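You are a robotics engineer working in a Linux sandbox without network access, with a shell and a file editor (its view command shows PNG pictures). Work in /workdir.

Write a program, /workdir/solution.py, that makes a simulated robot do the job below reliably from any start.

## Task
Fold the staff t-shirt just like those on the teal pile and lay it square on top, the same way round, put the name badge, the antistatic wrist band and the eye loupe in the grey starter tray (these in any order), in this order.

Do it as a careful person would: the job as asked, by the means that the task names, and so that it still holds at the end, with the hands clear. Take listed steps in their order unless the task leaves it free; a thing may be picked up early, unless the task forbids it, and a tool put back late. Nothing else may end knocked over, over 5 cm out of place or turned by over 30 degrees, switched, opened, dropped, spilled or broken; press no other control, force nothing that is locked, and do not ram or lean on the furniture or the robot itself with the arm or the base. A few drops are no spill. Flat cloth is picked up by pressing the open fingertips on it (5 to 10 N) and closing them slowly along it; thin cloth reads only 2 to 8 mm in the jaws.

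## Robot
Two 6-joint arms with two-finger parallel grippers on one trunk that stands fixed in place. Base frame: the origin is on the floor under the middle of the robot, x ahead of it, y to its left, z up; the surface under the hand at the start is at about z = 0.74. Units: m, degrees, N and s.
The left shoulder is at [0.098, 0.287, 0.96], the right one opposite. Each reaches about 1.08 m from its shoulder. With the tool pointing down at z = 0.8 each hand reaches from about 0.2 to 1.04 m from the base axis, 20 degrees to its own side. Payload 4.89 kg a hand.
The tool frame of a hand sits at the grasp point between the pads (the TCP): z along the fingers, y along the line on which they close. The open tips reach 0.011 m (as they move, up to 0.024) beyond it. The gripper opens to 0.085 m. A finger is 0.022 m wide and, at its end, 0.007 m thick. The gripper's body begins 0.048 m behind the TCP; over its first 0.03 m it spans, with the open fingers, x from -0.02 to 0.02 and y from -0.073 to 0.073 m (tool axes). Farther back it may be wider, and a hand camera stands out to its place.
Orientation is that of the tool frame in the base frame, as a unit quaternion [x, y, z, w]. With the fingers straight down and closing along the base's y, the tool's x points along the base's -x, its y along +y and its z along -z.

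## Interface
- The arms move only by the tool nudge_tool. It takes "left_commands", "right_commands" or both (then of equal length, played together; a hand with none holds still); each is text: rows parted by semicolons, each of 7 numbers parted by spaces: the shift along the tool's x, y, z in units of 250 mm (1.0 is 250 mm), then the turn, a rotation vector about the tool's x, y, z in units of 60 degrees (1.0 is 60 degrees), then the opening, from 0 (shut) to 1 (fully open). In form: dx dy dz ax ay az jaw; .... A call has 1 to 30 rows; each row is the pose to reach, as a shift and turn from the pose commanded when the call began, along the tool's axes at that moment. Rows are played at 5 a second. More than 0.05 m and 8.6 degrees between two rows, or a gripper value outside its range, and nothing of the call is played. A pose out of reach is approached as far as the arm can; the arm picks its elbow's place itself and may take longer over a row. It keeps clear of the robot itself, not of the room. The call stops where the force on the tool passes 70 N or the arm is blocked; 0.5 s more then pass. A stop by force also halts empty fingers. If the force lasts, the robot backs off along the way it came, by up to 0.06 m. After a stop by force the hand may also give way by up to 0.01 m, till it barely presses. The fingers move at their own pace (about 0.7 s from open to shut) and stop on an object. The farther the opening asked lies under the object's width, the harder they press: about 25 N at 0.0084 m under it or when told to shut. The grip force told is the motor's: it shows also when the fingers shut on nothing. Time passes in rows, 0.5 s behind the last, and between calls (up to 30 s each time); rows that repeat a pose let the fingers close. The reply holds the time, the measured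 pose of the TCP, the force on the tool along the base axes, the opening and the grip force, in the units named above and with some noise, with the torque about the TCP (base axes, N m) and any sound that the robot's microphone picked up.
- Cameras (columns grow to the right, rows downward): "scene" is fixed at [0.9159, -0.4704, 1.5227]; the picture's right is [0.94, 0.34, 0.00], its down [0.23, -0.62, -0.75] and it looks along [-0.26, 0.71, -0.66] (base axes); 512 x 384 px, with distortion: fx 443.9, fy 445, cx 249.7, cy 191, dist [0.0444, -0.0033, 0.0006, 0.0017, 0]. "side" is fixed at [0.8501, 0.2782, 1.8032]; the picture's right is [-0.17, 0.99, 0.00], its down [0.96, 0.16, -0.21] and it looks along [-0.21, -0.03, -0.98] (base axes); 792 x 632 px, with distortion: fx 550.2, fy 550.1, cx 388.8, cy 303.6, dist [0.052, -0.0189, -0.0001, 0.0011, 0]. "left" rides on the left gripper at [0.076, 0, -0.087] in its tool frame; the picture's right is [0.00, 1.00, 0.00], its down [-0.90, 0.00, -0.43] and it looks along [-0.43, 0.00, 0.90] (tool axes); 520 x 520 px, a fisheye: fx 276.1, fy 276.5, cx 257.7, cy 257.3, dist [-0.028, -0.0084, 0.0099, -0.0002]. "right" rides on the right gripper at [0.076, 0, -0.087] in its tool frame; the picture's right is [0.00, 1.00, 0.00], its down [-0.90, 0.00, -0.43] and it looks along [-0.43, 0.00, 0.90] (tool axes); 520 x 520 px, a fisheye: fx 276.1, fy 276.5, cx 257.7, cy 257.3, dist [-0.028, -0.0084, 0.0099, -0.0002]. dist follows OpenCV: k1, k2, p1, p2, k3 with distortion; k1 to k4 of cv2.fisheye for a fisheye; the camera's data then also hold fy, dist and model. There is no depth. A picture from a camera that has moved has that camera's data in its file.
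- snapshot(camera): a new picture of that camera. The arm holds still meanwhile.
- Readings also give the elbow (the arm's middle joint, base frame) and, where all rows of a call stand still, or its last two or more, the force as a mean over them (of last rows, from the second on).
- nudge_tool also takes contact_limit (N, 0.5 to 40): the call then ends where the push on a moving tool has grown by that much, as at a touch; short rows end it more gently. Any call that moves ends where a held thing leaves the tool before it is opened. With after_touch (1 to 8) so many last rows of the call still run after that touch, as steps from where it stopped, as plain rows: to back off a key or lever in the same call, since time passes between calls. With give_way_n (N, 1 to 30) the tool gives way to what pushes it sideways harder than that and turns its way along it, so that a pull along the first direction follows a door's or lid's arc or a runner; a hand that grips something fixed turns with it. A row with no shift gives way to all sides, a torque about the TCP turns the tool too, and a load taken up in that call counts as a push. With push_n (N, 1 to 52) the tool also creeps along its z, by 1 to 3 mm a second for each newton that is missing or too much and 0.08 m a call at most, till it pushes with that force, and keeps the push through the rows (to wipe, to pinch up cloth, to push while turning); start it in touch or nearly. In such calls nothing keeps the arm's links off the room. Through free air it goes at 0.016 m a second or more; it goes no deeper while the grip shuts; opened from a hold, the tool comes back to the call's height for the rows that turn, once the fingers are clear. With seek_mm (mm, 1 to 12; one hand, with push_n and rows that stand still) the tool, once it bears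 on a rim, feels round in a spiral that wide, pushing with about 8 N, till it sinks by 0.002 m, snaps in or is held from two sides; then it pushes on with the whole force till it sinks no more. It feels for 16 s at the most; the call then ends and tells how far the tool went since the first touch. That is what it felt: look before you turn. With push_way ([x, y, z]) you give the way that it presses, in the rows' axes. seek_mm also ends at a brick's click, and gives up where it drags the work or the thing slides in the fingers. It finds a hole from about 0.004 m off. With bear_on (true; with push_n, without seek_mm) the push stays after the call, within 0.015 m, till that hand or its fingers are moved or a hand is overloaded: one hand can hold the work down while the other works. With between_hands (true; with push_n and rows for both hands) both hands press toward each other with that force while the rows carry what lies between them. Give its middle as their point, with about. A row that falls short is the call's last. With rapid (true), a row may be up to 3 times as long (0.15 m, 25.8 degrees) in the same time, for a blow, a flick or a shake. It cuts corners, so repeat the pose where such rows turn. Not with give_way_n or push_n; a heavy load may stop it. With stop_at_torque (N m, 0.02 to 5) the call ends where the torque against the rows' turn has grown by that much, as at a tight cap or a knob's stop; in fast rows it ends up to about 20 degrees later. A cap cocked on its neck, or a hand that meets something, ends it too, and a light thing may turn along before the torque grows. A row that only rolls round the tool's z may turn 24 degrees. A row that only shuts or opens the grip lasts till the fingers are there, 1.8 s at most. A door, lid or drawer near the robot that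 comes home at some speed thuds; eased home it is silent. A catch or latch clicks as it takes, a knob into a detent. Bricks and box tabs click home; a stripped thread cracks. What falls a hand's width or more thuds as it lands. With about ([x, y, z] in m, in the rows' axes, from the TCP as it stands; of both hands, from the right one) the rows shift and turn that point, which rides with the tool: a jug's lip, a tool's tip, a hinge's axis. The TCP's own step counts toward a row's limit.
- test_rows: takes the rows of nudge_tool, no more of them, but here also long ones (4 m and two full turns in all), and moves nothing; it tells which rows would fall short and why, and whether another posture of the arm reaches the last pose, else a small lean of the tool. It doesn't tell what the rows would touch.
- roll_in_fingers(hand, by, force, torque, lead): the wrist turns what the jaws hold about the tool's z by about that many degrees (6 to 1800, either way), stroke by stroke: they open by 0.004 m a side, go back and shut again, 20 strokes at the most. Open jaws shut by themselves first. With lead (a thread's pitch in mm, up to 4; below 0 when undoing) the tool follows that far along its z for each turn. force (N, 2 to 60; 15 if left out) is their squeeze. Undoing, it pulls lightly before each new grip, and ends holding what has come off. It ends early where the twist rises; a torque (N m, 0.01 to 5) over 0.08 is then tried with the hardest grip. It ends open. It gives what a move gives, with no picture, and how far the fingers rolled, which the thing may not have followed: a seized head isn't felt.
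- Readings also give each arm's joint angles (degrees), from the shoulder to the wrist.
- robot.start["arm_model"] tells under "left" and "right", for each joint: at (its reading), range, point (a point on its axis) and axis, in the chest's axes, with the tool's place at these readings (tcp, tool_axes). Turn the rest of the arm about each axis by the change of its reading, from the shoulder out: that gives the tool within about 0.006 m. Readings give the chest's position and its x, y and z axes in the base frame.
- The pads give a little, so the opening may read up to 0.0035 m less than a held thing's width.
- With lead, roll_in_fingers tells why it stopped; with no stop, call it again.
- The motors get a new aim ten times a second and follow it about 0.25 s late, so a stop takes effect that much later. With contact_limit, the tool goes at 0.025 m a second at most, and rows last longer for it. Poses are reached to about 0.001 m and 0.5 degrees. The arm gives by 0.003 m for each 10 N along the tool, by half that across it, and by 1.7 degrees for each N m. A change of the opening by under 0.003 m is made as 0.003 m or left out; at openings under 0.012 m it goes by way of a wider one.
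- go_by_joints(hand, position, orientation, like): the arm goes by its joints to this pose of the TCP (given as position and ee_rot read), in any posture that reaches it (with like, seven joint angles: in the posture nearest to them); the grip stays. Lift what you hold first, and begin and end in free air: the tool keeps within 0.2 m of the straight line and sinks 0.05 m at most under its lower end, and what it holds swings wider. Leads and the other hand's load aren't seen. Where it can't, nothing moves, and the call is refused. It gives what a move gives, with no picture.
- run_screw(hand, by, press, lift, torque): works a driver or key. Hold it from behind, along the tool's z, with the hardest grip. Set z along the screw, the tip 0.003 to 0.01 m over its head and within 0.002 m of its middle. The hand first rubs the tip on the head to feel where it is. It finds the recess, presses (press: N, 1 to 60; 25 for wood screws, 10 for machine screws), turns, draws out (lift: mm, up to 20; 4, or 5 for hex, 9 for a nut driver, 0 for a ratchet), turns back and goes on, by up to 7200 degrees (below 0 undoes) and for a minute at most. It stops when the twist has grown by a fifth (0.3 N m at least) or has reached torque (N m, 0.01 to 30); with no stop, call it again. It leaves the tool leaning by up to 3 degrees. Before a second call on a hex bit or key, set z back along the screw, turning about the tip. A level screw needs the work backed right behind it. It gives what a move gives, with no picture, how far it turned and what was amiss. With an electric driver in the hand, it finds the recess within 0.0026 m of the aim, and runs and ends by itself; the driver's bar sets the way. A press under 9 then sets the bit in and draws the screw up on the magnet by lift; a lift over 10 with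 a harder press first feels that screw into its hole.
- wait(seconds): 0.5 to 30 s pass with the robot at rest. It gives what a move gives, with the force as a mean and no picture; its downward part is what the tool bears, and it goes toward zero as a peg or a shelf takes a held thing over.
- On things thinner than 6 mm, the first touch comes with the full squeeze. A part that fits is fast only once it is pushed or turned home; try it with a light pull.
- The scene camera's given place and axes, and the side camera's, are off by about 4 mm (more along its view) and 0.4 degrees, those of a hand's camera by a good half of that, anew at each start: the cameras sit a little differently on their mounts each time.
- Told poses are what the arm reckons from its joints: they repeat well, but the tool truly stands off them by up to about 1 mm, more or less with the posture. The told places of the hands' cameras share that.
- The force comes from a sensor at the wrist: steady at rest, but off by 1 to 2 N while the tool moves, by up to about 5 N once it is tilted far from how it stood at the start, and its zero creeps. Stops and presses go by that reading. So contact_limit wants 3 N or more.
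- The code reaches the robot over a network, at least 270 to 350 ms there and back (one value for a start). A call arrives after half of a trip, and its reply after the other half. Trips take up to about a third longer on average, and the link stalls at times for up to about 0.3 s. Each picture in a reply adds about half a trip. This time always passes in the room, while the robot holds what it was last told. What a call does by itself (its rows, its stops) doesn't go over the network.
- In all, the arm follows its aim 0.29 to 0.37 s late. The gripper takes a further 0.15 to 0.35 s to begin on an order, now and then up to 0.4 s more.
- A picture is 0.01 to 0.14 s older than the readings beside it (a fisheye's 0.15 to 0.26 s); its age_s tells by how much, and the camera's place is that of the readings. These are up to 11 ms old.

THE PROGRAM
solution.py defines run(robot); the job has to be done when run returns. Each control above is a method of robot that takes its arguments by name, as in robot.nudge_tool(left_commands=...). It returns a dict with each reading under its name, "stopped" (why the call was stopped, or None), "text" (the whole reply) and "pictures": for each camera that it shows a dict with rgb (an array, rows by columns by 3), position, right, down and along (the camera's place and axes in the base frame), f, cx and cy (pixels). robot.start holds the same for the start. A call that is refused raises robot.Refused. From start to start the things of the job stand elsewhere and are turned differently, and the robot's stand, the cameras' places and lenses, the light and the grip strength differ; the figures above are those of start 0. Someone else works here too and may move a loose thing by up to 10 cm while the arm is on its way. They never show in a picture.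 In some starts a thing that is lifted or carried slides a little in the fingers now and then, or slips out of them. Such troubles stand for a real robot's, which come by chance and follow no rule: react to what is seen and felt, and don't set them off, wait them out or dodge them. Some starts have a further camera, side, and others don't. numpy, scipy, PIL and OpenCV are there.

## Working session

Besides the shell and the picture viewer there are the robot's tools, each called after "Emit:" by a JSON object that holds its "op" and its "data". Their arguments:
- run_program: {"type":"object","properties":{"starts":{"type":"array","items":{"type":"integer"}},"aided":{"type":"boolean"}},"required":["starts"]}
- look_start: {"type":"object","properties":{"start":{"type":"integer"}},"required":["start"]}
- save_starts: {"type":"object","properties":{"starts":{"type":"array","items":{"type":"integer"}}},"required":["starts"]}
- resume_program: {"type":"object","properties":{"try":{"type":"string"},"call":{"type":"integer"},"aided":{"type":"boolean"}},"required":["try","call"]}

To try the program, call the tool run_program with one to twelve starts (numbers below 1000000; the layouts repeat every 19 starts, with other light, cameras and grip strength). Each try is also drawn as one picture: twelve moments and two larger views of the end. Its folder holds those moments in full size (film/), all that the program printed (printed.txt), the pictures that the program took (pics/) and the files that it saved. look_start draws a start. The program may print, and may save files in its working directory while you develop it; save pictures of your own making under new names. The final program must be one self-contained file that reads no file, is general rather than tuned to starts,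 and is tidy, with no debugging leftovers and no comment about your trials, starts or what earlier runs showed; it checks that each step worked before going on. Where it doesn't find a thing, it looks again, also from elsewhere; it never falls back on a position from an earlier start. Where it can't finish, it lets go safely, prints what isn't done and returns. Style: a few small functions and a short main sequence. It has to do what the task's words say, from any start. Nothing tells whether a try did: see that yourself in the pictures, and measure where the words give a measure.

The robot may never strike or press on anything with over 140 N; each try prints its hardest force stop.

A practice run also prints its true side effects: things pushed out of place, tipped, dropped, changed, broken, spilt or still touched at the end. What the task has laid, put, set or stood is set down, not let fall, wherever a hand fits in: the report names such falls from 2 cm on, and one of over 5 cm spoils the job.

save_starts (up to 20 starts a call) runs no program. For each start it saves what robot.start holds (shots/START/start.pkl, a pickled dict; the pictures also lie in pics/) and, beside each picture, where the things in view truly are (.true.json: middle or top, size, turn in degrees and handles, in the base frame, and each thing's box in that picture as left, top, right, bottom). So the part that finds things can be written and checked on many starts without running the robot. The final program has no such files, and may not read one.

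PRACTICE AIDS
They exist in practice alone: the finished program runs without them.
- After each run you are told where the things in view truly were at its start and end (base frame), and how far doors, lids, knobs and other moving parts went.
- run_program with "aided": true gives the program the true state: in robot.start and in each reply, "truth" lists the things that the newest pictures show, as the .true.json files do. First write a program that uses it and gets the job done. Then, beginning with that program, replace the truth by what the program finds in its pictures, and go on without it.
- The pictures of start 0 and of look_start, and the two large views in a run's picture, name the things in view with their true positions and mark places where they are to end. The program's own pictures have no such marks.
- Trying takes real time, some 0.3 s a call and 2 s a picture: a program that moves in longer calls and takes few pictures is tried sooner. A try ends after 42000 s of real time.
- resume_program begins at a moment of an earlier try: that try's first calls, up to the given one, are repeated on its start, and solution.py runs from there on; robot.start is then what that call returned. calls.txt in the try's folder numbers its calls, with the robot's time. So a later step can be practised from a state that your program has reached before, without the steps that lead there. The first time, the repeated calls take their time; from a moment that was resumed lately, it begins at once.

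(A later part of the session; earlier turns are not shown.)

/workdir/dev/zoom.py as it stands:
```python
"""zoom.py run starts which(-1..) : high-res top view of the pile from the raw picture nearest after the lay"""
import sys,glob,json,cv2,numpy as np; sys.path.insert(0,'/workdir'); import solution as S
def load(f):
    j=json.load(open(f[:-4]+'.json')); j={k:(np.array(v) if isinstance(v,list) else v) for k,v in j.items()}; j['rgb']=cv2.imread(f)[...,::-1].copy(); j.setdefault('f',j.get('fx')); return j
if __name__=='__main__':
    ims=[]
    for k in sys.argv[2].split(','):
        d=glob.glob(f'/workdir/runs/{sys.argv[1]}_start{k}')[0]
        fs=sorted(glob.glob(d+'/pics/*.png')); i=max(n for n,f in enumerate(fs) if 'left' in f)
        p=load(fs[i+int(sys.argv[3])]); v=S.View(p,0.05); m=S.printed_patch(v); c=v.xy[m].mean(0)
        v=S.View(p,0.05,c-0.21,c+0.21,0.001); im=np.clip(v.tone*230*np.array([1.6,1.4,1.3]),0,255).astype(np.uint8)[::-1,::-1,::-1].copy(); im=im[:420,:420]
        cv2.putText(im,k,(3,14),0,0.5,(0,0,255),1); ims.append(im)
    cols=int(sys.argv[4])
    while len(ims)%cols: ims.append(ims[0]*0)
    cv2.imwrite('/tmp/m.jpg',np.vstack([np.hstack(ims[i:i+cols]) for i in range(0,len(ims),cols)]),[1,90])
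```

```bash
cd /workdir; sed -n 1,330p src/d_shirt.py
```

```text
# ---------------------------------------------------------------- the shirt

STRIP = 0.665         # the shirt's length once its sides are folded in
DOUBLED = 0.39        # and once its hem is folded up
INSET = 0.023         # how far inside its sides a folded shirt is pinched
PILE_PLAY = 0.018, 0.03       # how far the pile may stand off its goal, sideways and lengthways


class Bench:
    """The bench's front edge, the pile, and the free lane to the left of the pile in which the shirt is folded."""

    def __init__(self, arms):
        self.front = front_edge(View(arms.look('right', (0.55, -0.18), 0.5, 12), 0))
        self.near = max(self.front + 0.055, 0.38)
        tray, things = survey_things(arms, self.front)
        if not tray:
            raise Trouble('the tray is not to be seen')
        edges = [tray.world(np.multiply(TRAY.mark, (side, -1)) / 2)[1] for side in (-1, 1)]
        self.left = min(0.252, *edges, *[frame.origin[1] - 0.035 for frame in things.values() if frame]) - 0.015
        middle = search(arms, (self.front + 0.2, -0.18), middle_of_pile)
        height = arms.feel('right', middle)
        self.pile = Pile(arms.look('right', middle + [0.02, 0], 0.36), height)
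        lack = self.pile.home.origin[1] + self.pile.size[0] / 2 + 0.747 - self.left
        self.aside = self.pile.home.origin - [0, np.clip(lack, 0, 0.14)]
        note('bench', self.front, self.left, self.pile.home.origin, self.pile.size, self.pile.height, 'lack', lack)  # DBG

    def shirt_in(self, picture, height=0.004):
        """A view of the lane, the shirt's mask in it, and the mask of where the shirt could not be told."""
        view = View(picture, height)
        eye, xy = picture['position'], view.xy
        at_top = xy + (eye[:2] - xy) * self.pile.height / (eye[2] - TABLE)
        hidden = self.pile.covers(xy, 0.01) | self.pile.covers(at_top, 0.01) | (xy[..., 1] > self.left + 0.014)
        return view, view.cloth(hidden), hidden | ~view.seen


def survey(arms, xy, height=0.46):
    """A picture from the right hand, with the left one out of the way."""
    away = np.array([0.45, 0.3, 1.08])
    arms.go({'left': dict(at=(arms.place('left') + away) / 2)},
            {'left': dict(at=away, yaw=0), 'right': dict(at=above(xy, height), yaw=0, tilt=9, jaw=1)}, {'rows': 2})
    return arms.picture('right')


def search(arms, xy, finder):
    """What a finder makes of a picture from high over a place or, failing that, from beside it."""
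    for shift in (0, 0), (0.03, -0.25), (-0.06, 0.15):
        try:
            return finder(survey(arms, np.add(xy, shift), 0.52))
        except Trouble as trouble:
            missed = trouble
    raise missed


def push(arms, start, way, distance, lean):
    """Lower the open right hand to just above the bench and move it along; returns how far it got."""
    yaw = wrap(heading(way) - 45, 180) + 45
    rot = reaching('right', [above(start, 0.14), above(start, 0)], yaw, lean, heading(way))
    if rot is None:
        raise Trouble('the pile is out of reach')
    across, _, along = np.abs(rot.as_matrix()[2])
    low = (0.008 if way[0] > 0.5 else 0.004) + 0.011 * across - 0.013 * along    # higher over the bench's front edge
    arms.go(*[{'right': dict(at=above(start, height), rot=rot, jaw=1)} for height in (0.14, 0.065)])
    arms.go(*[{'right': dict(at=above(xy, low), rot=rot), 'step': 0.015} for xy in (start, start + way * distance)],
            contact_limit=20)
    end = arms.place('right')
    arms.go(*[{'right': dict(at=end + [*way * -0.025, lift], rot=rot)} for lift in (0.003, 0.14)])
    return (end[:2] - start) @ way


def slide_pile(arms, pile, goal, lean):
    """Push the pile squarely, one way at a time, until it is seen at the goal."""
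    for _ in range(3):
        off = pile.home.local(goal) - pile.home.local(pile.frame.origin)
        axis = np.argmax(np.abs(off) / PILE_PLAY)
        if abs(off[axis]) < PILE_PLAY[axis]:
            return
        way = np.sign(off[axis]) * pile.home.axes[axis]
        gone = push(arms, pile.frame.origin - way * (pile.size[axis] / 2 + 0.047), way, abs(off[axis]) + 0.038, lean)
        there = pile.frame.origin + way * max(0, gone - 0.038)
        pile.follow(arms.look('right', there + [0.02, 0], 0.36), there)
        log('slid', pile.frame.origin - goal, round(pile.frame.down, 1))  # DBG
    if np.linalg.norm(pile.frame.origin - goal) > 0.035:
        raise Trouble('the pile does not slide')


def move_pile(arms, pile, goal, lean=5):
    """Slide the pile to a goal, making its way along the bench in line with its own place.

    Fingers that lean well forward touch only its lowest shirt.
    """
    for y in pile.frame.origin[1], goal[1]:
        slide_pile(arms, pile, np.array([pile.home.origin[0], y]), lean)
    slide_pile(arms, pile, goal, lean)


def hang(arms, bench, hand, y):
    """Lift the shirt in one hand until it hangs clear of the bench; returns the x at which it hangs."""
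    x = min(bench.front + 0.25, 0.74)
    rest = {'left': dict(at=[0.45, 0.3, 1.08]), 'right': dict(at=[0.5, -0.45, 1.08])}
    arms.go({**rest, hand: dict(at=[x - 0.02, arms.place(hand)[1] / 2 - 0.04, 1.1], yaw=-30 * SIDE[hand])},
            {hand: dict(at=[x, y, 1.53], tilt=72)}, {'rows': 3})
    arms.check(hand)
    return x


def trail(arms, bench):
    """Hang the shirt from the right hand and draw it out over the bench; returns the spot that hung lowest."""
    x = hang(arms, bench, 'right', 0.03)
    arms.go({'left': dict(at=[x - 0.02, 0.08, 1.02], yaw=0, jaw=1),
             'right': dict(at=[x, -0.42, 1.12], yaw=10, tilt=21)})
    arms.check('right')
    view, cloth, _ = bench.shirt_in(arms.picture('left'))
    spot = tip_of(view, cloth, (x, 9))
    show('trail', view, cloth, points=[spot[0]])  # DBG
    if spot[0][1] > -0.16:
        return spot
    arms.go({'right': dict(at=[x, -0.44, 0.8])})
    arms.let_go('right')
    return tip_of(*bench.shirt_in(survey(arms, (x, -0.2)))[:2], (x, 9))


def stretch(arms, most):
    """Move the right hand away from the left until the cloth between them is taut; returns their distance."""
    left = arms.place('left')
    apart = left + most * unit(arms.place('right') - left)
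    arms.go({'right': dict(at=apart, rot=arms.rot('right'))}, contact_limit=3.5)
    arms.check('left', 'right')
    return np.linalg.norm(arms.place('right') - left)


def lay_diagonal(arms, bench):
    """Spread the shirt between the hands and lay it down, the left hand holding on; returns its Frame if face up."""
    x, y = np.clip(bench.front + 0.48, 0.77, 0.99), min(0.2, bench.left + 0.02)
    span = min(0.67, np.linalg.norm(arms.place('left') - arms.place('right')) + 0.06)
    arms.go({'left': dict(at=arms.place('left') + [0, 0, 0.25])},
            {'left': dict(at=[x, y, 1.23], yaw=-70, tilt=45), 'right': dict(at=[x, y - span, 1.23], yaw=40, tilt=45)})
    span = stretch(arms, 0.74)
    arms.go({'left': dict(at=[x, y, 1.14], tilt=45), 'right': dict(at=[x, y - span, 1.14], tilt=45)},
            {'left': dict(at=[x - 0.39, y, 0.79]), 'right': dict(at=[x - 0.39, y - span + 0.01, 0.81])})
    arms.let_go('right')
    view, cloth, blind = bench.shirt_in(arms.look('right', (x - 0.17, y - 0.45), 0.42, 6))
    top = [*mirrored([NECK, COLLAR, SHOULDER]), (0, 0.02), NECK, *SLEEVE]
    shirt, miss = match_outline(view, cloth, blind, top, Frame((x - 0.09, y - 0.61), 136), 0.12, 24)
    if cloth.sum() * view.cell ** 2 < 0.05:
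        raise Trouble('the shirt has slid off the bench')
    log('diagonal', miss, len(view.lettering(cloth)[0]))  # DBG
    show('diagonal', view, cloth, [shirt.world(top)], [shirt.world((0.145, 0.061))])  # DBG
    return shirt if miss < 0.008 and len(view.lettering(cloth)[0]) > 60 else None


def first_hold(bench, toward, picture):
    """Where to pick the shirt up: by its end toward a heading if it is spread out, else by what sticks out most."""
    view, cloth, _ = bench.shirt_in(picture, 0.01)
    x, y = np.moveaxis(view.xy, -1, 0)
    if cloth.sum() * view.cell ** 2 > 0.1:
        spot = tip_of(view, cloth, view.xy[cloth].mean(0) + 9 * ray(toward))
    else:
        spot = lobe(view, cloth, (x > bench.front + 0.02) & (y < bench.left))
    show('heap', view, cloth, points=[spot[0]]); log('heap', cloth.sum() * view.cell ** 2)  # DBG
    return spot


def take_by_side(arms, bench):
    """From any heap, end with the left hand on a corner of the hem and the right on the shoulder above it.

    A shirt held by a cuff hangs lowest by the opposite corner of the hem.
    """
    spot = None
    for toward in -15, -15, -24, -5, -15:
        place, across = spot or search(arms, (bench.near + 0.15, -0.15), partial(first_hold, bench, toward))
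        arms.pinch(right=(above(place, 0.008), across))
        place, across = spot = trail(arms, bench)
        if not arms.holds('right'):
            continue
        arms.yaw['left'] = -60
        arms.pinch(left=(above(place, 0.004), across))
        shirt = lay_diagonal(arms, bench)
        if shirt:
            arms.yaw['right'] = 90
            arms.pinch(right=(above(shirt.world((0.145, 0.061)), 0.004), shirt.down + 90))
            return
        arms.go({'left': dict(at=above(arms.place('left'), 0.015))})
        arms.let_go('left')
        spot = None
    raise Trouble('the shirt does not open out')


def lay_flat(arms, bench):
    """Lay the shirt on its face along the lane, with the held side and its sleeve folded onto the back."""
    near, hem, x = bench.near, bench.left - 0.029, min(bench.near + 0.5, 1.03)
    arms.go({'left': dict(at=[x - 0.3, hem, 1.1], yaw=-90), 'right': dict(at=[x - 0.15, hem - 0.55, 1.05], yaw=90)},
            {'left': dict(at=[x - 0.1, hem, 1.33], tilt=60), 'right': dict(at=[x - 0.1, hem - 0.58, 1.26], tilt=60)})
    y = hem - np.sqrt((stretch(arms, 0.66) - 0.025) ** 2 - 0.07 ** 2)

    def both(x, z, tilt, step=0.044):
        return {'left': dict(at=[x, hem, z + 0.07], tilt=tilt), 'right': dict(at=[x, y, z], tilt=tilt), 'step': step}
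    arms.go(both(x, 1.25, 75), {'rows': 3}, both(x - 0.02, 1.2, 75), both(near + 0.22, 0.98, 45, 0.035),
            both(near, 0.755, 30, 0.03), {'left': dict(at=[near + 0.08, hem - 0.008, 0.755]), 'step': 0.02})
    arms.check('left', 'right')
    arms.let_go('left', comb=(0.035, 0))
    view, cloth, _ = bench.shirt_in(arms.picture('left'))
    spot, _ = tip_of(view, cloth, (near - 0.08, hem + 0.08))
    show('corner', view, cloth, points=[spot])  # DBG
    arms.pinch(left=(above(spot, 0.008), 0))
    ends = {'left': spot[1] + 0.004, 'right': y - 0.004}
    arms.go(*[{hand: dict(at=[near + ahead, ends[hand], z], tilt=21) for hand in SIDE} | {'step': 0.03}
              for ahead, z in ((0.12, 0.91), (0.12, 0.91), (0.07, 0.81), (0, 0.755))])
    arms.check('left', 'right')
    arms.let_go('left', 'right')


def fold_over(arms, goals, height, comb, lean=0):
    """Carry pinched cloth up over its crease and down to the goals, the left hand leaning as asked; leave it there."""
    up, down = {'step': 0.033}, {'step': 0.03}
    for hand, goal in goals.items():
        (*start, z), tilt = arms.place(hand), lean * (hand == 'left')
        apex = max(0.44 * np.linalg.norm(goal - start), 0.72 * (z - TABLE))
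        up[hand] = dict(at=above((start + goal) / 2, apex), tilt=tilt)
        down[hand] = dict(at=above(goal, height), tilt=tilt)
    arms.go(up, down)
    arms.check(*goals)
    arms.let_go(*goals, opening=0.5, comb=comb)


def fold_side(arms, bench):
    """Fold the flat shirt's far side and sleeve onto its back; returns a Frame at the middle of the strip."""
    view, cloth, blind = bench.shirt_in(survey(arms, (bench.near + 0.19, bench.left - 0.43)))
    side = [*SLEEVE, HEM, (-0.05, HEM[1])]
    shirt, miss = match_outline(view, cloth, blind, side, Frame((bench.near + 0.14, bench.left - 0.712), 90), 0.07, 12)
    show('flat', view, cloth, [shirt.world(side)])  # DBG
    width, span = bench.pile.size[0] - 0.002, (0.08, 0.62)
    crease = edge(shirt, view.xy[cloth], 0, -1, span)
    log('flat', miss, round(shirt.down), 'crease', crease)  # DBG
    if miss > 0.009 or len(view.lettering(cloth)[0]) > 60:
        raise Trouble('the shirt does not lie flat on its face')
    if abs(crease[0] + width / 2 - 0.005) > 0.028 or np.ptp(crease) > 0.04:
        raise Trouble('the first side is folded in askew')
    ends = shirt.world(np.transpose([crease + width / 2, span]))
    strip = Frame(ends.mean(0), heading(ends[1] - ends[0]))
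    cuff, across = tip_of(view, cloth, shirt.world(np.add(CUFF_TOP, (0.08, -0.015))))
    corner, _ = tip_of(view, cloth, shirt.world(np.add(HEM, 0.06)))
    arms.yaw.update(left=-90, right=0)
    arms.pinch(left=(above(corner, 0.004), strip.down + 90), right=(above(cuff, 0.004), across))
    goals = {hand: strip.world(strip.local(spot) * (-1, 1) + (width + slack, 0))
             for hand, spot, slack in (('left', corner, -0.025), ('right', cuff, 0.055))}
    fold_over(arms, goals, 0.018, -0.04 * strip.axes[0])
    return strip


class Folded:
    """A folded shirt as it is seen: a Frame at its middle, its widths at both ends, its length and its flaws."""

    def __init__(self, view, cloth, guess):
        self.points, self.frame = view.xy[cloth], guess
        for _ in range(3):
            top, bottom = np.percentile(self.frame.local(self.points)[:, 1], (0.15, 99))
            span = top + 0.07, bottom - 0.03
            low, high = (edge(self.frame, self.points, 0, sign, span) for sign in (-1, 1))
            end = edge(self.frame, self.points, 1, 1, (low[1] + 0.03, high[1] - 0.03))
            slant = np.degrees(np.diff(low + high)[0] / np.diff(span)[0] / 2)
            middle = self.frame.world((np.mean([low, high]), (top + end.mean()) / 2))
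            self.frame = Frame(middle, self.frame.down - slant)
        self.widths, self.length, self.skew = high - low, end.mean() - top, end[1] - end[0]
        self.sticking = (np.abs(self.frame.local(self.points)) - (self.widths.mean() / 2, self.length / 2)).max()

    def sides(self, v):
        """Where the left hand and the right pinch it at this level."""
        return np.array([edge(self.frame, self.points, 0, sign, (v - 0.02, v + 0.02)).mean() - sign * INSET
                         for sign in (-1, 1)])

    def corners(self, end, inside):
        """The spots for both hands, this far inside its end on the collar's side (-1) or its other end (1)."""
        us = self.sides(end * (self.length / 2 - 0.04))
        return dict(zip(SIDE, np.transpose([us, edge(self.frame, self.points, 1, end, us) - end * inside])))

    def shoulders(self, inside):
        """The spots for both hands, this far inside its sloping shoulders."""
        return {hand: (u, edge(self.frame, self.points, 1, -1, (u - 0.012, u + 0.012)).mean() + inside)
                for hand, u in zip(SIDE, self.sides(0.1 - self.length / 2))}


def measure(arms, bench, guess, length, play=0.04):
    """Look at the folded shirt, and make sure that it is square, about as wide as the pile and about this long."""
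    view, cloth, _ = bench.shirt_in(survey(arms, guess.origin + [0.03, 0], 0.42), 0.01)
    tag = 'strip' if length > 0.5 else 'double' if length > 0.33 else 'parcel'; show(tag, view, cloth)  # DBG
    if cloth.sum() * view.cell ** 2 < 0.035:
        raise Trouble('the folded shirt is not to be seen')
    folded = Folded(view, cloth, guess)
    log(tag, round(folded.frame.down), 'w', folded.widths, 'l', folded.length, 'skew', folded.skew, 'out', folded.sticking, 'at', folded.frame.origin - guess.origin)  # DBG
    flaws = [*(folded.widths + 0.005 - bench.pile.size[0]), folded.length - length, folded.skew, folded.sticking]
    if (np.abs(flaws) > (0.035, 0.035, play, 0.03, 0.025)).any():
        raise Trouble('the shirt is not folded square')
    return folded


def fold_hem(arms, bench, strip):
    """Fold the strip's hem up to its shoulder blades, and measure the result.

    Lifting the hem first draws the shoulders nearer, into the left hand's reach.
    """
    frame, top, corners = strip.frame, -strip.length / 2, strip.corners(1, 0.014)
    inside = {hand: max(0, frame.world(spot)[1] - bench.left + 0.028) for hand, spot in corners.items()}
    arms.pinch(0.5, 0.003, **{hand: (above(frame.world(spot - (0, inside[hand])), 0.007), frame.down + 180)
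                              for hand, spot in corners.items()})
    arms.go({'left': dict(at=arms.place('left') + [0, 0, 0.31], tilt=21),
             'right': dict(at=arms.place('right') + [0, 0, 0.31]), 'step': 0.03})
    shift = strip.sides(top + 0.2).mean() - np.mean([u for u, _ in corners.values()])
    goals = {hand: frame.world((u + shift + 0.004 * SIDE[hand], top + 0.32 + inside[hand]))
             for hand, (u, _) in corners.items()}
    log('inside', *inside.values())  # DBG
    fold_over(arms, goals, 0.025, -0.06 * frame.axes[1], 21)
    return measure(arms, bench, Frame(frame.world((0, top + 0.35)), frame.down), DOUBLED, 0.023)


def fold_shoulders(arms, bench, doubled, bare):
    """Turn the shoulders, which lie bare for this far, back over the hem, so that one pinch will hold both."""
    frame, spots = doubled.frame, doubled.shoulders(0.022)
    flap = np.clip(bare + 0.085, 0.15, 0.18)
    log('shoulders', np.array(list(spots.values())) + (0, doubled.length / 2), 'flap', flap)  # DBG
    arms.pinch(0.5, 0.003, left=(above(frame.world(spots['left']), 0.007), frame.down - 45, 21),
               right=(above(frame.world(spots['right']), 0.007), frame.down))
    goals = {hand: frame.world((u, 2 * flap - doubled.length - v - 0.02)) for hand, (u, v) in spots.items()}
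    arms.yaw['left'] = 0
    fold_over(arms, goals, 0.028, 0.03 * frame.axes[1], 21)
    return measure(arms, bench, Frame(frame.world((0, flap / 2)), frame.down), doubled.length - flap)


def pile_place(bench, folded):
    """Where the pile is beside the folded shirt, with its far corners in the left hand's reach."""
    y = folded.frame.origin[1] - (folded.length + bench.pile.size[0]) / 2 - 0.07
```

```bash
cd /workdir; sed -n '331,$p' src/d_shirt.py; cat src/f_main.py
```

```text
    x, home = np.sqrt(0.95 ** 2 - (0.3 - y) ** 2) - 0.06, bench.pile.home.origin[0]
    return np.array([np.clip(x, home - 0.11, home), y])


def abreast(middle, across, span, height, step=0.03, tilt=15, toward=None):
    """A leg that takes both hands to the ends of a level bar, which points from the left hand to the right."""
    half = span / 2 * ray(across)
    return {'left': dict(at=above(middle - half, height), yaw=across, tilt=tilt, toward=toward),
            'right': dict(at=above(middle + half, height), yaw=across), 'step': step}


def lay_on_pile(arms, pile, parcel):
    """Hang the parcel by its shoulder end and lay it face up on the pile, its shoulders hanging over the far end."""
    spots = parcel.corners(-1, 0.027)
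    arms.yaw.update(left=0, right=0)
    arms.pinch(0.9, 0.005, **{hand: (above(parcel.frame.world(spot), 0.016), parcel.frame.down, 0, 24)
                              for hand, spot in spots.items()})
    middle, span = np.mean(list(spots.values()), axis=0), spots['right'][0] - spots['left'][0]
    drop, end = parcel.length - 0.02, -pile.size[1] / 2
    first, last, high = parcel.frame.down - 90, wrap(pile.frame.down + 90), pile.height + drop + 0.06
    lifted, start = parcel.frame.world(middle + (0, 0.15)), pile.frame.world((0, end + drop - 0.02))
    rise = [abreast(parcel.frame.world(middle + (0, 0.07)), first, span, 0.15), abreast(lifted, first, span, high)]
    turn = [abreast(lifted + (start - lifted) * t, first + (last - first) * t, span, high)
            for t in np.linspace(0, 1, 4)]
    descent = (drop - 0.02, drop + 0.01), (drop - 0.1, drop - 0.05), (-0.01, 0.14), (-0.04, 0.1), (0, 0.02)
    lay = [abreast(pile.frame.world((0, end + short)), last, span, pile.height + height, 0.022)
           for short, height in descent]
    for legs in [*rise, {'rows': 3}], [*turn, {'rows': 5}], lay:
        arms.go(*legs)
        arms.check('left', 'right')
    arms.let_go('left', 'right', opening=0.5)
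    return end + drop - 0.05


def fold_on_pile(picture, pile, level):
    """How far along the pile the fold of the shirt on it lies, near a level: on the left and on the right."""
    view, vs, found = View(picture, pile.height + 0.015), np.arange(level - 0.08, level + 0.08, CELL), {}
    for hand, side in SIDE.items():
        band = pile.frame.world(np.stack(np.meshgrid(side * np.arange(0.07, 0.12, CELL), vs), -1))
        shade = np.median(view.sample(np.log(view.rgb[..., 2]), band), axis=1)
        step = np.convolve(shade, [-1, -1, -1, 0, 1, 1, 1], 'valid') / 3
        log('fold', hand, vs[3 + step.argmax()], step.max(), 'expected', level)  # DBG
        found[hand] = vs[3 + step.argmax()] if step.max() > 0.1 else level
    return found


def draw_back(arms, pile, parcel, levels):
    """Draw the shirt on the pile back by its fold, which pulls its shoulders out flat, until it lies square."""
    span, across = parcel.widths[1] - 2 * INSET, wrap(pile.frame.down + 90)
    arms.yaw.update(left=across, right=across)
    spots = {hand: pile.frame.world((SIDE[hand] * span / 2, level - 0.02)) for hand, level in levels.items()}
    arms.pinch(0.5, 0.003, **{hand: (above(spot, pile.height + 0.018), pile.frame.down - 180)
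                              for hand, spot in spots.items()})
    start, goal = max(levels.values()) + 0.02, pile.size[1] / 2 - 0.02
    arms.go(abreast(pile.frame.world((0, start)), across, span, pile.height + 0.065, 0.02, 30),
            *[abreast(pile.frame.world((0, v)), across, span, pile.height + height, 0.02, 36, across - 55)
              for v, height in ((goal - 0.03, 0.06), (goal, 0.02))])
    arms.check('left', 'right')
    arms.let_go('left', 'right', opening=0.5, comb=0.02 * pile.frame.axes[1])


def check_on_pile(arms, pile):
    """Make sure that the shirt lies within the pile's outline, with its print where the pile had its own."""
    picture = survey(arms, pile.frame.origin - [0.06, 0])
    pile.follow(picture, pile.frame.origin)
    view = View(picture, pile.height + 0.01)
    cloth = view.cloth()
    white, _ = view.lettering(cloth)
    report(picture, pile, 'laid')  # DBG
    if len(white) < 60:
        raise Trouble('the shirt does not lie face up on the pile')
    off = np.abs(pile.frame.local(white).mean(0) - pile.lettering + (0, 0.015))
    over = np.ptp(pile.frame.local(view.xy[cloth]), axis=0) - pile.size
    log('check', off, over, 'own print', pile.lettering)  # DBG
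    if (off > (0.03, 0.035)).any() or (over > (0.025, 0.045)).any():
        raise Trouble('the shirt does not lie square on the pile')


def report(picture, pile, tag):  # DBG
    view = View(picture, pile.height + 0.015)  # DBG
    box, cloth = np.array([[1, 1], [1, -1], [-1, -1], [-1, 1], [1, 1]]) / 2, view.cloth()  # DBG
    show(tag, view, cloth, [pile.frame.world(box * pile.size)])  # DBG
    note('PILE', tag, pile.frame.origin, pile.frame.down, pile.size, pile.height)  # DBG
    local, white = pile.frame.local(view.xy[cloth]), pile.frame.local(view.lettering(cloth)[0])  # DBG
    log(tag, 'over', -local.min(0) - pile.size / 2, local.max(0) - pile.size / 2, 'print', *([white.mean(0)] if len(white) > 50 else []))  # DBG


def put_down(arms, bench):
    """Free the hands; if one still holds the shirt, it lowers it onto the lane's left end first."""
    holder = next((hand for hand in ('right', 'left') if arms.holds(hand)), None)
    arms.let_go(*[hand for hand in SIDE if hand != holder])
    if holder:
        y = bench.left - 0.15
        x = hang(arms, bench, holder, y)
        arms.go({holder: dict(at=[x + 0.11, y, TABLE + 0.08])})
        arms.let_go(holder)
    survey(arms, (bench.near + 0.15, -0.2))


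def clear_pile(arms, bench):
    """Take the shirt away from the pile if it lies on it or close by."""
    pile = bench.pile
    view, cloth, _ = bench.shirt_in(survey(arms, pile.frame.origin + [0.02, 0.15]), 0.01)
    depth = depth_inside(view, cloth) * (view.xy[..., 0] > bench.front + 0.02)
    show('clear', view, cloth)  # DBG
    if depth.max() < 0.03:
        spot = above(pile.frame.origin, pile.height + 0.015)
    elif pile.covers(view.xy[cloth], 0.065).any():
        spot = above(view.xy.reshape(-1, 2)[depth.argmax()], 0.02)
    else:
        return
    arms.pinch(0.7, right=(spot, 90))
    put_down(arms, bench)


def fold_onto_pile(arms, bench):
    """Fold the shirt face down in the lane, slide the pile up to it, and turn it over onto the pile."""
    pile = bench.pile
    if pile.frame.origin[1] > pile.home.origin[1] + 0.05:
        clear_pile(arms, bench)
    move_pile(arms, pile, bench.aside)
    take_by_side(arms, bench)
    lay_flat(arms, bench)
    strip = measure(arms, bench, fold_side(arms, bench), STRIP)
    doubled = fold_hem(arms, bench, strip)
    parcel = fold_shoulders(arms, bench, doubled, 2 * doubled.length - strip.length)
    move_pile(arms, pile, pile_place(bench, parcel))
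    level = lay_on_pile(arms, pile, parcel)
    picture = survey(arms, pile.frame.origin + [0.02, 0], 0.38)
    report(picture, pile, 'past')  # DBG
    draw_back(arms, pile, parcel, fold_on_pile(picture, pile, level))
    check_on_pile(arms, pile)




# ---------------------------------------------------------------- the job

PATIENCE = 1200       # seconds after which the folding is not begun anew


def fold_shirt(arms, bench):
    """Fold the shirt onto the pile, starting afresh after a mishap; returns whether that worked."""
    for _ in range(12):
        if tried(fold_onto_pile, arms, bench):
            return True
        any(tried(put_down, arms, bench) for _ in range(2))
        if arms.state['time_s'] > PATIENCE:
            break
    return False


def run(robot):
    arms, done = Arms(robot), dict.fromkeys(['t-shirt', *THINGS], False)
    try:
        bench = Bench(arms)
        done['t-shirt'] = fold_shirt(arms, bench)
        done['pile'] = any(tried(move_pile, arms, bench.pile, bench.pile.home.origin, 18) for _ in range(2))
        if done['t-shirt']:
            outside = fill_tray(arms, bench.front)
            done.update({name: name not in outside for name in THINGS})
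    except Trouble as trouble:
        print(trouble)
        arms.let_go(*SIDE)
    undone = [name for name in done if not done[name]]
    print(f'Not in place: {", ".join(undone)}.' if undone else 'The job is done.')
```

```bash
cd /workdir; cat src/e_things.py; cat dev/ed.py; cat dev/m1.py; ls dev keep | head -150
```

```text
# ---------------------------------------------------------------- the small things

class Thing(NamedTuple):
    width: float      # between the jaws
    height: float
    mark: tuple       # size of the part by which it is recognised
    contrast: float   # how much that part stands out at least
    slot: tuple = ()  # its place in the tray


TRAY = Thing(0.13, 0.03, (0.138, 0.198), 0.45)
THINGS = {'name badge': Thing(0.024, 0.016, (0.024, 0.07), 0.63, (-0.029, -0.048)),
          'wrist band': Thing(0.056, 0.019, (0.056, 0.056), 0.3, (0.014, 0.012)),
          'eye loupe': Thing(0.037, 0.034, (0.024, 0.024), 0.68, (-0.016, 0.065))}
CARRY = 0.04          # how high above its place in the tray a small thing is carried


def likeness(view, name, in_tray):
    """How much each spot looks like this thing's mark."""
    red, green, blue = np.moveaxis(view.tone, -1, 0)
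    if name == 'wrist band':
        return np.clip((blue / green - 1.2) / 0.5, 0, 1)
    if name == 'eye loupe':
        return np.clip((blue / red - 1.17) / 0.08, 0, 1) * np.clip(green / 0.15 - 2, 0, 1) * (blue > green)
    if in_tray:
        return 2 * np.log(ndimage.grey_closing(green, 7))
    coolness = np.where((green < 1.12 * red) & (green > 0.3), blue / red, 1)
    if name == 'name badge':
        coolness /= cv2.medianBlur(np.clip(150 * coolness, 1, 255).astype(np.uint8), 71) / 150
    return np.clip((coolness - 1.02) / 0.08, 0, 1)


def stencil(name, angle, cell):
    """Weights that compare a thing's mark, turned by an angle, with what lies around it."""
    size = np.array(THINGS.get(name, TRAY).mark)
    half = int((np.hypot(*size) / 2 + 0.012) / cell)
    grid = np.stack(np.mgrid[-half:half + 1, -half:half + 1], -1) * cell
    out = (np.abs(Frame((0, 0), angle).local(grid)) - size / 2).max(-1)
    if size[0] == size[1]:
        out = np.linalg.norm(grid, axis=-1) - size[0] / 2
    if name == 'wrist band':
        out = np.maximum(out, -0.006 - out)
    inside, around = out <= 0, (out > 0) & (out < 0.01)
    return inside / inside.sum() - around / around.sum()


def find(picture, name, centre, reach, tray=None, in_tray=False):
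    """The Frame of a thing within reach of a place, outside a tray or in it; None if it is not there."""
    thing, cell = THINGS.get(name, TRAY), 0.001 if name in THINGS else CELL
    view = View(picture, thing.height, np.subtract(centre, reach + 0.11), np.add(centre, reach + 0.11), cell)
    score = likeness(view, name, in_tray).astype(np.float32) * view.seen
    allowed = (np.abs(view.xy - centre) < reach).all(-1)
    if tray:
        out = (np.abs(tray.local(view.xy)) - np.array(TRAY.mark) / 2).max(-1)
        allowed &= out < -0.01 if in_tray else out > 0.008
    trials = []
    for angle in range(0, 180, 2) if thing.mark[0] < thing.mark[1] else [90]:
        contrast = cv2.GaussianBlur(cv2.filter2D(score, -1, stencil(name, angle, cell)), (0, 0), 1) * allowed
        trials.append((contrast.max(), angle, *view.xy.reshape(-1, 2)[contrast.argmax()]))
    contrast, angle, *middle = max(trials)
    find.contrast, find.frame = contrast, Frame(middle, angle)  # DBG
    note(name, in_tray, contrast, np.array(middle), angle)  # DBG
    return Frame(middle, angle) if contrast > thing.contrast else None


def survey_things(arms, front):
    """The tray, and each thing that is not in it with its Frame, or None if it is not seen from anywhere."""
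    for x, y, height in (0.27, 0.26, 0.3), (0.16, 0.2, 0.24), (0.36, 0.2, 0.24):
        picture = arms.look('left', (front + x, y), height)
        tray, outside = find(picture, 'tray', (front + 0.3, 0.29), 0.24), dict.fromkeys(THINGS)
        for name in THINGS if tray else ():
            outside[name] = find(picture, name, (front + 0.27, 0.29), 0.25, tray)
            if not outside[name] and find(picture, name, tray.origin, 0.11, tray, in_tray=True):
                del outside[name]
        if not outside or any(outside.values()):
            break
    return tray, outside


def holding(thing, xy, floor, yaw, tilt, lean):
    """The pose of a hand that has a thing between its pads, with the fingertips just clear of the floor."""
    rot = tool(yaw, tilt, yaw) * Rotation.from_euler('x', lean, degrees=True)
    across, closing, along = rot.as_matrix().T
    low = 0.002 + 0.011 * abs(across[2]) + (thing.width / 2 + 0.012) * abs(closing[2])
    return above(xy, floor + thing.height / 2) + along * (low - thing.height / 2) / along[2], rot


def crowding(name, lying, yaw, others):
    """By how much the open fingers lack room between a thing and the others."""
    tips = lying.origin + np.outer((-1, 1), ray(yaw + 90)) * (THINGS[name].width / 2 + 0.016)
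    gaps = [(np.abs(frame.local(tips)) - np.maximum(THINGS[other].mark, THINGS[other].width) / 2).max(1).min()
            for other, frame in others.items() if frame and other != name]
    return max(0, 0.016 - min(gaps, default=1))


def plan_carry(name, lying, tray, turn, others):
    """The least crowded and leaning pair of poses in which the left hand can take a thing and set it in the tray."""
    thing = THINGS[name]
    if thing.mark[0] < thing.mark[1]:
        costs = {yaw: abs(yaw + 90) / 10 for yaw in (lying.down - 180, lying.down)}
    else:
        costs = {yaw: abs(yaw + 90 - turn) + 1e4 * crowding(name, lying, yaw, others) for yaw in range(-180, 1, 15)}
    choices = [(abs(tilt) + 3 * abs(lean) + cost, yaw, tilt, lean)
               for yaw, cost in costs.items() for tilt in range(-54, 1, 3) for lean in range(-21, 22, 3)]
    for _, yaw, tilt, lean in sorted(choices):
        take = holding(thing, lying.origin, 0, yaw, tilt, lean)
        put = holding(thing, tray.world(thing.slot), 0.004, tray.down - 180, tilt, lean)
        if all(fits('left', p + [0, 0, lift], rot) for p, rot in (take, put) for lift in (0, 0.1)):
            return take, put
    raise Trouble(f'the {name} is out of reach')


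def approach(arms, name, tray, turn, outside):
    """Hover over a thing until it is seen to lie where the hand is about to take it; returns the two poses."""
    lying = outside[name]
    for _ in range(3):
        (p, rot), _ = plan_carry(name, lying, tray, turn, outside)
        arms.go({'left': dict(at=p - rot.apply([0, 0, 0.02]) + [0, 0, 0.1], rot=rot, jaw=1)}, {'rows': 2})
        was, lying = lying, find(arms.picture('left'), name, lying.origin, 0.12, tray)
        if not lying:
            break
        if np.linalg.norm(lying.origin - was.origin) < 0.02:
            return plan_carry(name, lying, tray, turn, outside)
    raise Trouble(f'the {name} is no longer where it was')


def set_down(arms, p, rot):
    """Carry the held thing over a pose and lower it until it touches; returns how far above the pose that was."""
    arms.go({'left': dict(at=[*arms.place('left')[:2], p[2] + CARRY], rot=arms.rot('left')), 'step': 0.02},
            {'left': dict(at=p + [0, 0, CARRY], rot=rot), 'step': 0.025}, {'rows': 2})
    arms.go({'left': dict(at=p - [0, 0, 0.004], rot=rot), 'step': 0.004}, contact_limit=3.5)
    return arms.place('left')[2] - p[2]


def put_in_tray(arms, name, tray, turn, outside):
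    width = THINGS[name].width
    take, put = approach(arms, name, tray, turn, outside)
    arms.go({'left': dict(at=take[0] + [0, 0, 0.04], rot=take[1], jaw=min(1, (width + 0.026) / 0.085)), 'rows': 4})
    if arms.go({'left': dict(at=take[0], rot=take[1]), 'step': 0.005}, contact_limit=6):
        raise Trouble(f'something is in the way of the fingers at the {name}')
    arms.go({'left': dict(jaw=(width - 0.012) / 0.085), 'rows': 4})
    if abs(arms.width('left') - width) > 0.008:
        raise Trouble(f'the {name} is not in the jaws')
    if set_down(arms, *put) > 0.02:
        set_down(arms, *take)
        raise Trouble(f'something is in the way of the {name} in the tray')
    arms.let_go('left', opening=(width + 0.012) / 0.085)


def fill_tray(arms, front):
    """Put the small things in the tray; returns the names of those that are not seen in it in the end."""
    tries = dict.fromkeys(THINGS, 0)
    while True:
        tray, outside = survey_things(arms, front)
        turns = {name: (tries[name], crowding(name, lying, lying.down, outside))
                 for name, lying in outside.items() if lying and tries[name] < 5}
        if not turns:
            return list(outside)
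        name = min(turns, key=turns.get)
        if not tried(put_in_tray, arms, name, tray, (0, 0, 45, -45, 75)[tries[name]], outside):
            arms.let_go('left', opening=min(1, max(arms.width('left'), THINGS[name].width) / 0.085 + 0.15))
        tries[name] += 1


def sub(path, old, new):
    s=open(path).read(); assert s.count(old)==1,(path,old,s.count(old)); open(path,'w').write(s.replace(old,new))
def between(path, a, b, new):
    s=open(path).read(); i=s.index(a); j=s.index(b,i+1) if b else len(s); open(path,'w').write(s[:i]+new+s[j:])
c='/workdir/src/c_see.py'; d='/workdir/src/d_shirt.py'; b='/workdir/src/b_arm.py'; x='/workdir/src/x6.py'; m='/workdir/dev/m1.py'
"""Dry run of the shirt's motions with made-up sightings; with --rec writes src/x8.py, which has the robot test the paths."""
import sys,os; sys.path.insert(0,'/workdir'); import solution as S, numpy as np, cam, inspect
from mock import Mock,X0
from t4 import truths,N
os.makedirs('/tmp/mock',exist_ok=True); os.chdir('/tmp/mock'); S.QUIET=True; S.show=lambda *a,**k:None; S.fill_tray=lambda *a:[]; S.report=lambda *a:None; S.check_on_pile=lambda a,p:S.survey(a,p.frame.origin-[0.06,0]); S.note=lambda *a:print('    ',*[np.round(x,3) for x in a[1:]]) if a[0]=='pinching' and (a[-1] or os.environ.get('ALL')) else None; S.fold_on_pile=lambda p,q,l:dict(left=l-0.035,right=l-0.035)
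S.log=lambda *a:print('    ',*[np.round(x,3) if not isinstance(x,str) else x for x in a]) if a[0] in('x',) else None
PY={1:-.619,2:-.596,10:-.617,13:-.618,15:-.605,16:-.627,17:-.564,18:-.534}
fs=S.fold_shirt; S.fold_shirt=lambda a,b:(setattr(S,'BENCH',b),fs(a,b))[1]
sp=S.slide_pile; play=S.Arms.play; REC=[]
def rec(a,paths,**o):
    who=[f.function for f in inspect.stack()[1:6] if f.function not in('go','rec','slide','<lambda>')][:2]
    n=len(next(iter(paths.values()))); idx=np.unique(np.linspace(0,n-1,min(n,12)).astype(int))
    if who[0]!='press' and set(f.function for f in inspect.stack()[1:8])&set(os.environ.get('ONLY','run').split(',')):
        out={}
        for h in S.SIDE:
            P=[(a.place(h),a.rot(h))]+[paths[h][i][:2] if h in paths else (a.place(h),a.rot(h)) for i in idx]
            out[h]=[np.round([*(p-r.apply([0,0,S.TIP])),*r.as_quat()],3).tolist() for p,r in P]
        REC.append((k,'/'.join(who),out))
    return play(a,paths,**o)
S.Arms.play=rec
for k in [int(a) for a in sys.argv[1:] if a[0]!='-']:
    k%=19; m=Mock(k,'--rec' in sys.argv); x0=m.x0; T=truths(k); own=T['teal staff t-shirt']['own_corners']; st={}
    S.front_edge=lambda v:x0
    S.find=lambda p,n,*a,**kw:S.Frame((T[N[n]].get('centre') or T[N[n]]['top'])[:2],T[N[n]]['yaw']%180)
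    S.lobe=lambda v,c,a:(np.array(own[2][:2]),145)
    S.first_hold=lambda *a:(np.array(own[2][:2]),145)
    def tip(v,c,t):
        if t[1]==9: return np.array([min(x0+0.25,0.74),0.03]),10
        f=st['flat']; return (f.world((0.338,0.192)),f.down) if f.local(t)[1]<0.4 else (f.world((0.222,0.68)),f.down+45)
    S.tip_of=lambda v,c,t:(np.array([t[0]+0.12,t[1]-0.09]),0) if t[0]<max(x0+0.055,0.38) and t[1]!=9 else tip(v,c,t)
    def mo(v,c,b,p,g,s,t): st['n']=st.get('n',0)+1; st['flat']=g; return g,0
    S.match_outline=mo
    S.View.cloth=lambda s,w=None:np.ones(s.seen.shape,bool); S.log=S.log
    S.View.lettering=lambda s,c:[np.zeros((100*(st['n']%2),2))]*2
    S.printed_patch=lambda v:np.linalg.norm(v.xy-[x0+.23,-.63],axis=-1)<.1
    def init(s,*p): s.height=0.039; s.frame=S.Frame((x0+.226+float(os.environ.get('DX',0)),PY.get(k,-.634)),181); s.size=np.array([.283,.353]); s.home=s.frame
    S.Pile.__init__=init
    def slide(a,p,g,l): st['goal']=g; sp(a,p,g,l)
    S.slide_pile=slide
    def locate(s,v,w): s.frame=S.Frame(w,181)
    S.Pile.follow=locate
    S.edge=lambda f,p,ax,sg,span:np.array([1,1])*sg*(0.143 if p is not None else float(os.environ.get('HALF',0.126)) if ax==0 else st['len']/2)
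    def fo(s,v,c,g):
        st['len']={0:0.67,0.67:0.39,0.39:0.22}[st.get('len',0)]
        s.frame=g; s.points=None; s.widths=np.array([.27,.27]); s.length=st['len']; s.skew=s.sticking=0
    S.Folded.__init__=fo
    def extra(a,f):
        b=S.BENCH
        for h in S.SIDE:
            S.survey(a,(b.near+0.15,-0.2)); a.jaw.update(left=1,right=1); a.go({h:dict(at=S.above((b.near+0.15,b.left-0.3),0.1),yaw=0,jaw=0)}); S.put_down(a,b)
        return []
    S.fill_tray=extra
    print('== start',k,x0); S.run(m); print('time',round(m.t),'calls',m.n)
if '--rec' in sys.argv:
    open('/workdir/src/x8.py','w').write('REC = '+repr(REC)+'''
import re, os
def run(robot):
    s = robot.start
    part = 0
    for k, who, out in REC:
        c = {}
        for h, P in out.items():
            back = Rotation.from_quat(s[h + '_ee_rot']).inv()
            c[h + '_commands'] = '; '.join(' '.join('%.4f' % v for v in [*back.apply(np.array(p[:3]) - s[h + '_position']) / 0.25, *(back * Rotation.from_quat(p[3:])).as_rotvec(degrees=True) / 60, 0.5]) for p in P)
        try:
            t = robot.test_rows(**c)['text']
        except robot.Refused as e:
            t = 'REFUSED short ' + str(e)
        open('trace.txt', 'a').write(repr((k, who, t, out['left'][-1][:3], out['right'][-1][:3])) + '\\n')
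''')
    print(len(REC))
dev:
b_arm_039.py
b_arm_042.py
b_arm_047.py
base0.py
base1.py
build.py
cam.py
d_shirt_022.py
d_shirt_024.py
d_shirt_033.py
d_shirt_034.py
d_shirt_038.py
d_shirt_039.py
d_shirt_042.py
d_shirt_047.py
d_shirt_J.py
e_things_047.py
ed.py
ends.py
far.py
fin.py
hang.py
hem.py
hg.py
kin.py
len.py
m1.py
m2.py
mock.py
montage.py
p1.py
p2.py
pa.py
pair.py
paths.py
pics.py
q.py
seq.py
sheet.py
solution_042.py
solution_047.py
solution_049.py
solution_051.py
src_049
st.py
synth.py
t1.py
t10.py
t2.py
t3.py
t4.py
t5.py
t6.py
t7.py
t8.py
t9.py
tab.py
tr.py
z2.py
z3.py
z4.py
z5.py
z6.py
zoom.py

keep:
051_start646
051_start648
051_start650
051_start651
051_start654
051_start655
051_start658
051_start659
051_start661
051_start662
051_start663
051_start664
```

```bash
cd /workdir; cat dev/seq.py dev/tr.py; for k in 654 658 646 662 663; do echo == $k; cat runs/051_start$k/printed.txt | head -30; done
```

```text
"""seq.py run k first last [cols scale]: lane views of a try's hand pictures"""
import sys,glob,cv2,numpy as np; sys.path.insert(0,'/workdir'); sys.path.insert(0,'/workdir/dev'); import solution as S
from zoom import load
from mock import X0
def pics(run,k):
    return [f for f in sorted(glob.glob(f'/workdir/keep/{run}_start{k}/pics/*.png'),key=lambda f:int(f.split('/')[-1].split('_')[0])) if not f.split('/')[-1].startswith('000')]
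def kind(p,f):
    z=p['position'][2]
    if 'left' in f: return 'trail' if 1.1<z<1.145 else 'corner' if z<1.05 else 'things'
    return 'heap' if z>1.355 else 'pile' if abs(z-1.211)<0.006 else 'r%.3f'%z
def bench(run,k):
    F=pics(run,k); b=S.Bench.__new__(S.Bench); b.front=S.front_edge(S.View(load(F[0]),0)); b.near=max(b.front+.055,.38)
    class A:
        def look(s,*a): return load(F[1])
    tray,things=S.survey_things(A(),b.front)
    edges=[tray.world(np.multiply(S.TRAY.mark,(side,-1))/2)[1] for side in (-1,1)]
    b.left=min(0.252,*edges,*[f.origin[1]-0.035 for f in things.values() if f])-0.015
    b.pile=S.Pile(load(F[3]),0.038); lack=b.pile.home.origin[1]+b.pile.size[0]/2+0.747-b.left
    b.aside=b.pile.home.origin-[0,np.clip(lack,0,0.14)]; b.pile.frame=S.Frame(b.aside,b.pile.home.down)
    return b
def crop(view,x0,label,sc,mask=None,points=(),lines=()):
    im=np.clip(view.tone*200,0,255).astype(np.uint8)[...,::-1].copy(); im[~view.seen]//=2
    px=lambda xy:np.rint(np.moveaxis(view.index(xy),0,-1)[...,::-1]).astype(np.int32)
    for line in lines: cv2.polylines(im,[px(np.array(line))],False,(0,0,255),2)
    for p,col in zip(points,((255,0,255),(0,0,255),(0,255,255),(255,255,255))*9): cv2.circle(im,tuple(int(v) for v in px(np.array(p[:2]))),7,col,-1)
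    im=im[::-1,::-1]; r=int((1.35-x0-0.7)/0.002); im=im[r:r+375,int((0.62-.35)/0.002):int((0.62+.7)/0.002)]
    im=cv2.resize(im,None,fx=sc,fy=sc,interpolation=cv2.INTER_AREA); cv2.putText(im,label,(3,12),0,0.42,(0,0,255),1); return im
def sheet(ims,cols):
    while len(ims)%cols: ims.append(ims[0]*0)
    cv2.imwrite('/tmp/m.jpg',np.vstack([np.hstack(ims[i:i+cols]) for i in range(0,len(ims),cols)]),[1,88])
if __name__=='__main__':
    run,k,a,z=sys.argv[1],int(sys.argv[2]),int(sys.argv[3]),int(sys.argv[4]); cols=int(sys.argv[5]); sc=float(sys.argv[6]); b=bench(run,k); print(b.front,b.left); ims=[]
    for i,f in list(enumerate(pics(run,k)))[a:z]:
        p=load(f); t=kind(p,f); view,cloth,_=b.shirt_in(p); pts=[]
        try:
            if t=='heap': pts=[S.first_hold(b,-15,p)[0]]; t+=' %.2f'%(cloth.sum()*4e-6)
            if t=='trail': pts=[S.tip_of(view,cloth,(.7,9))[0]]
        except S.Trouble: pass
        ims.append(crop(view,X0[k%19],f'{i} {t}',sc,points=pts))
    sheet(ims,cols)
import sys; sys.path.insert(0,'/workdir/dev')
from seq import *
ims=[]
for a in sys.argv[2:]:
    k,I=a.split(':'); k=int(k); b=bench(sys.argv[1],k); F=pics(sys.argv[1],k)
    for i in map(int,I.split(',')):
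        p=load(F[i]); view,cloth,_=b.shirt_in(p); spot=S.tip_of(view,cloth,(.7,9))[0]; x=min(b.front+.25,.74)
        v=S.View(p,0.01,(x-.16,-.33),(x+.16,.17),0.0012); im=np.clip(v.tone*330,0,255).astype(np.uint8)[...,::-1].copy()
        cv2.circle(im,tuple(int(q) for q in v.index(spot)[::-1]),4,(255,0,255),-1); im=im[::-1,::-1][:265,:415].copy(); cv2.putText(im,f'{k}:{i}',(3,14),0,.5,(0,0,255),1); ims.append(im)
sheet(ims,4)
== 654
fold_onto_pile: stopped in row 18 (right hand): the held thing left the tool; the commanded pose is now the measured one
fold_onto_pile: the shirt does not open out
fold_onto_pile: the shirt does not open out
fold_onto_pile: the shirt does not open out
fold_onto_pile: stopped in row 5 (left hand): the held thing left the tool; the commanded pose is now the measured one
fold_onto_pile: the shirt is not folded square
Not in place: t-shirt, name badge, wrist band, eye loupe.
== 658
fold_onto_pile: stopped in row 17 (right hand): the held thing left the tool; the commanded pose is now the measured one
fold_onto_pile: the right hand holds no cloth
fold_onto_pile: the left hand holds no cloth
fold_onto_pile: the cloth is out of reach
fold_onto_pile: the cloth is out of reach
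fold_onto_pile: the cloth is out of reach
fold_onto_pile: the cloth is out of reach
fold_onto_pile: the cloth is out of reach
fold_onto_pile: the cloth is out of reach
fold_onto_pile: the cloth is out of reach
fold_onto_pile: the cloth is out of reach
fold_onto_pile: the cloth is out of reach
Not in place: t-shirt, name badge, wrist band, eye loupe.
== 646
fold_onto_pile: the shirt is not folded square
fold_onto_pile: the shirt does not lie flat on its face
The job is done.
== 662
fold_onto_pile: stopped in row 21 (right hand): the held thing left the tool; the commanded pose is now the measured one
fold_onto_pile: stopped in row 4 (left hand): the held thing left the tool; the commanded pose is now the measured one
fold_onto_pile: the right hand holds no cloth
fold_onto_pile: the right hand holds no cloth
fold_onto_pile: stopped in row 7 (right hand): the held thing left the tool; the commanded pose is now the measured one
fold_onto_pile: the right hand holds no cloth
fold_onto_pile: stopped in row 26 (right hand): the held thing left the tool; the commanded pose is now the measured one
The job is done.
== 663
fold_onto_pile: the shirt does not lie square on the pile
put_in_tray: the wrist band is not in the jaws
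The job is done.
```

```bash
cd /workdir; ls keep/051_start654/pics/*.png | wc -l; python3 dev/seq.py 051 654 4 52 8 0.46
```

```text
83
0.4820000000000003 0.12981748086092815
```

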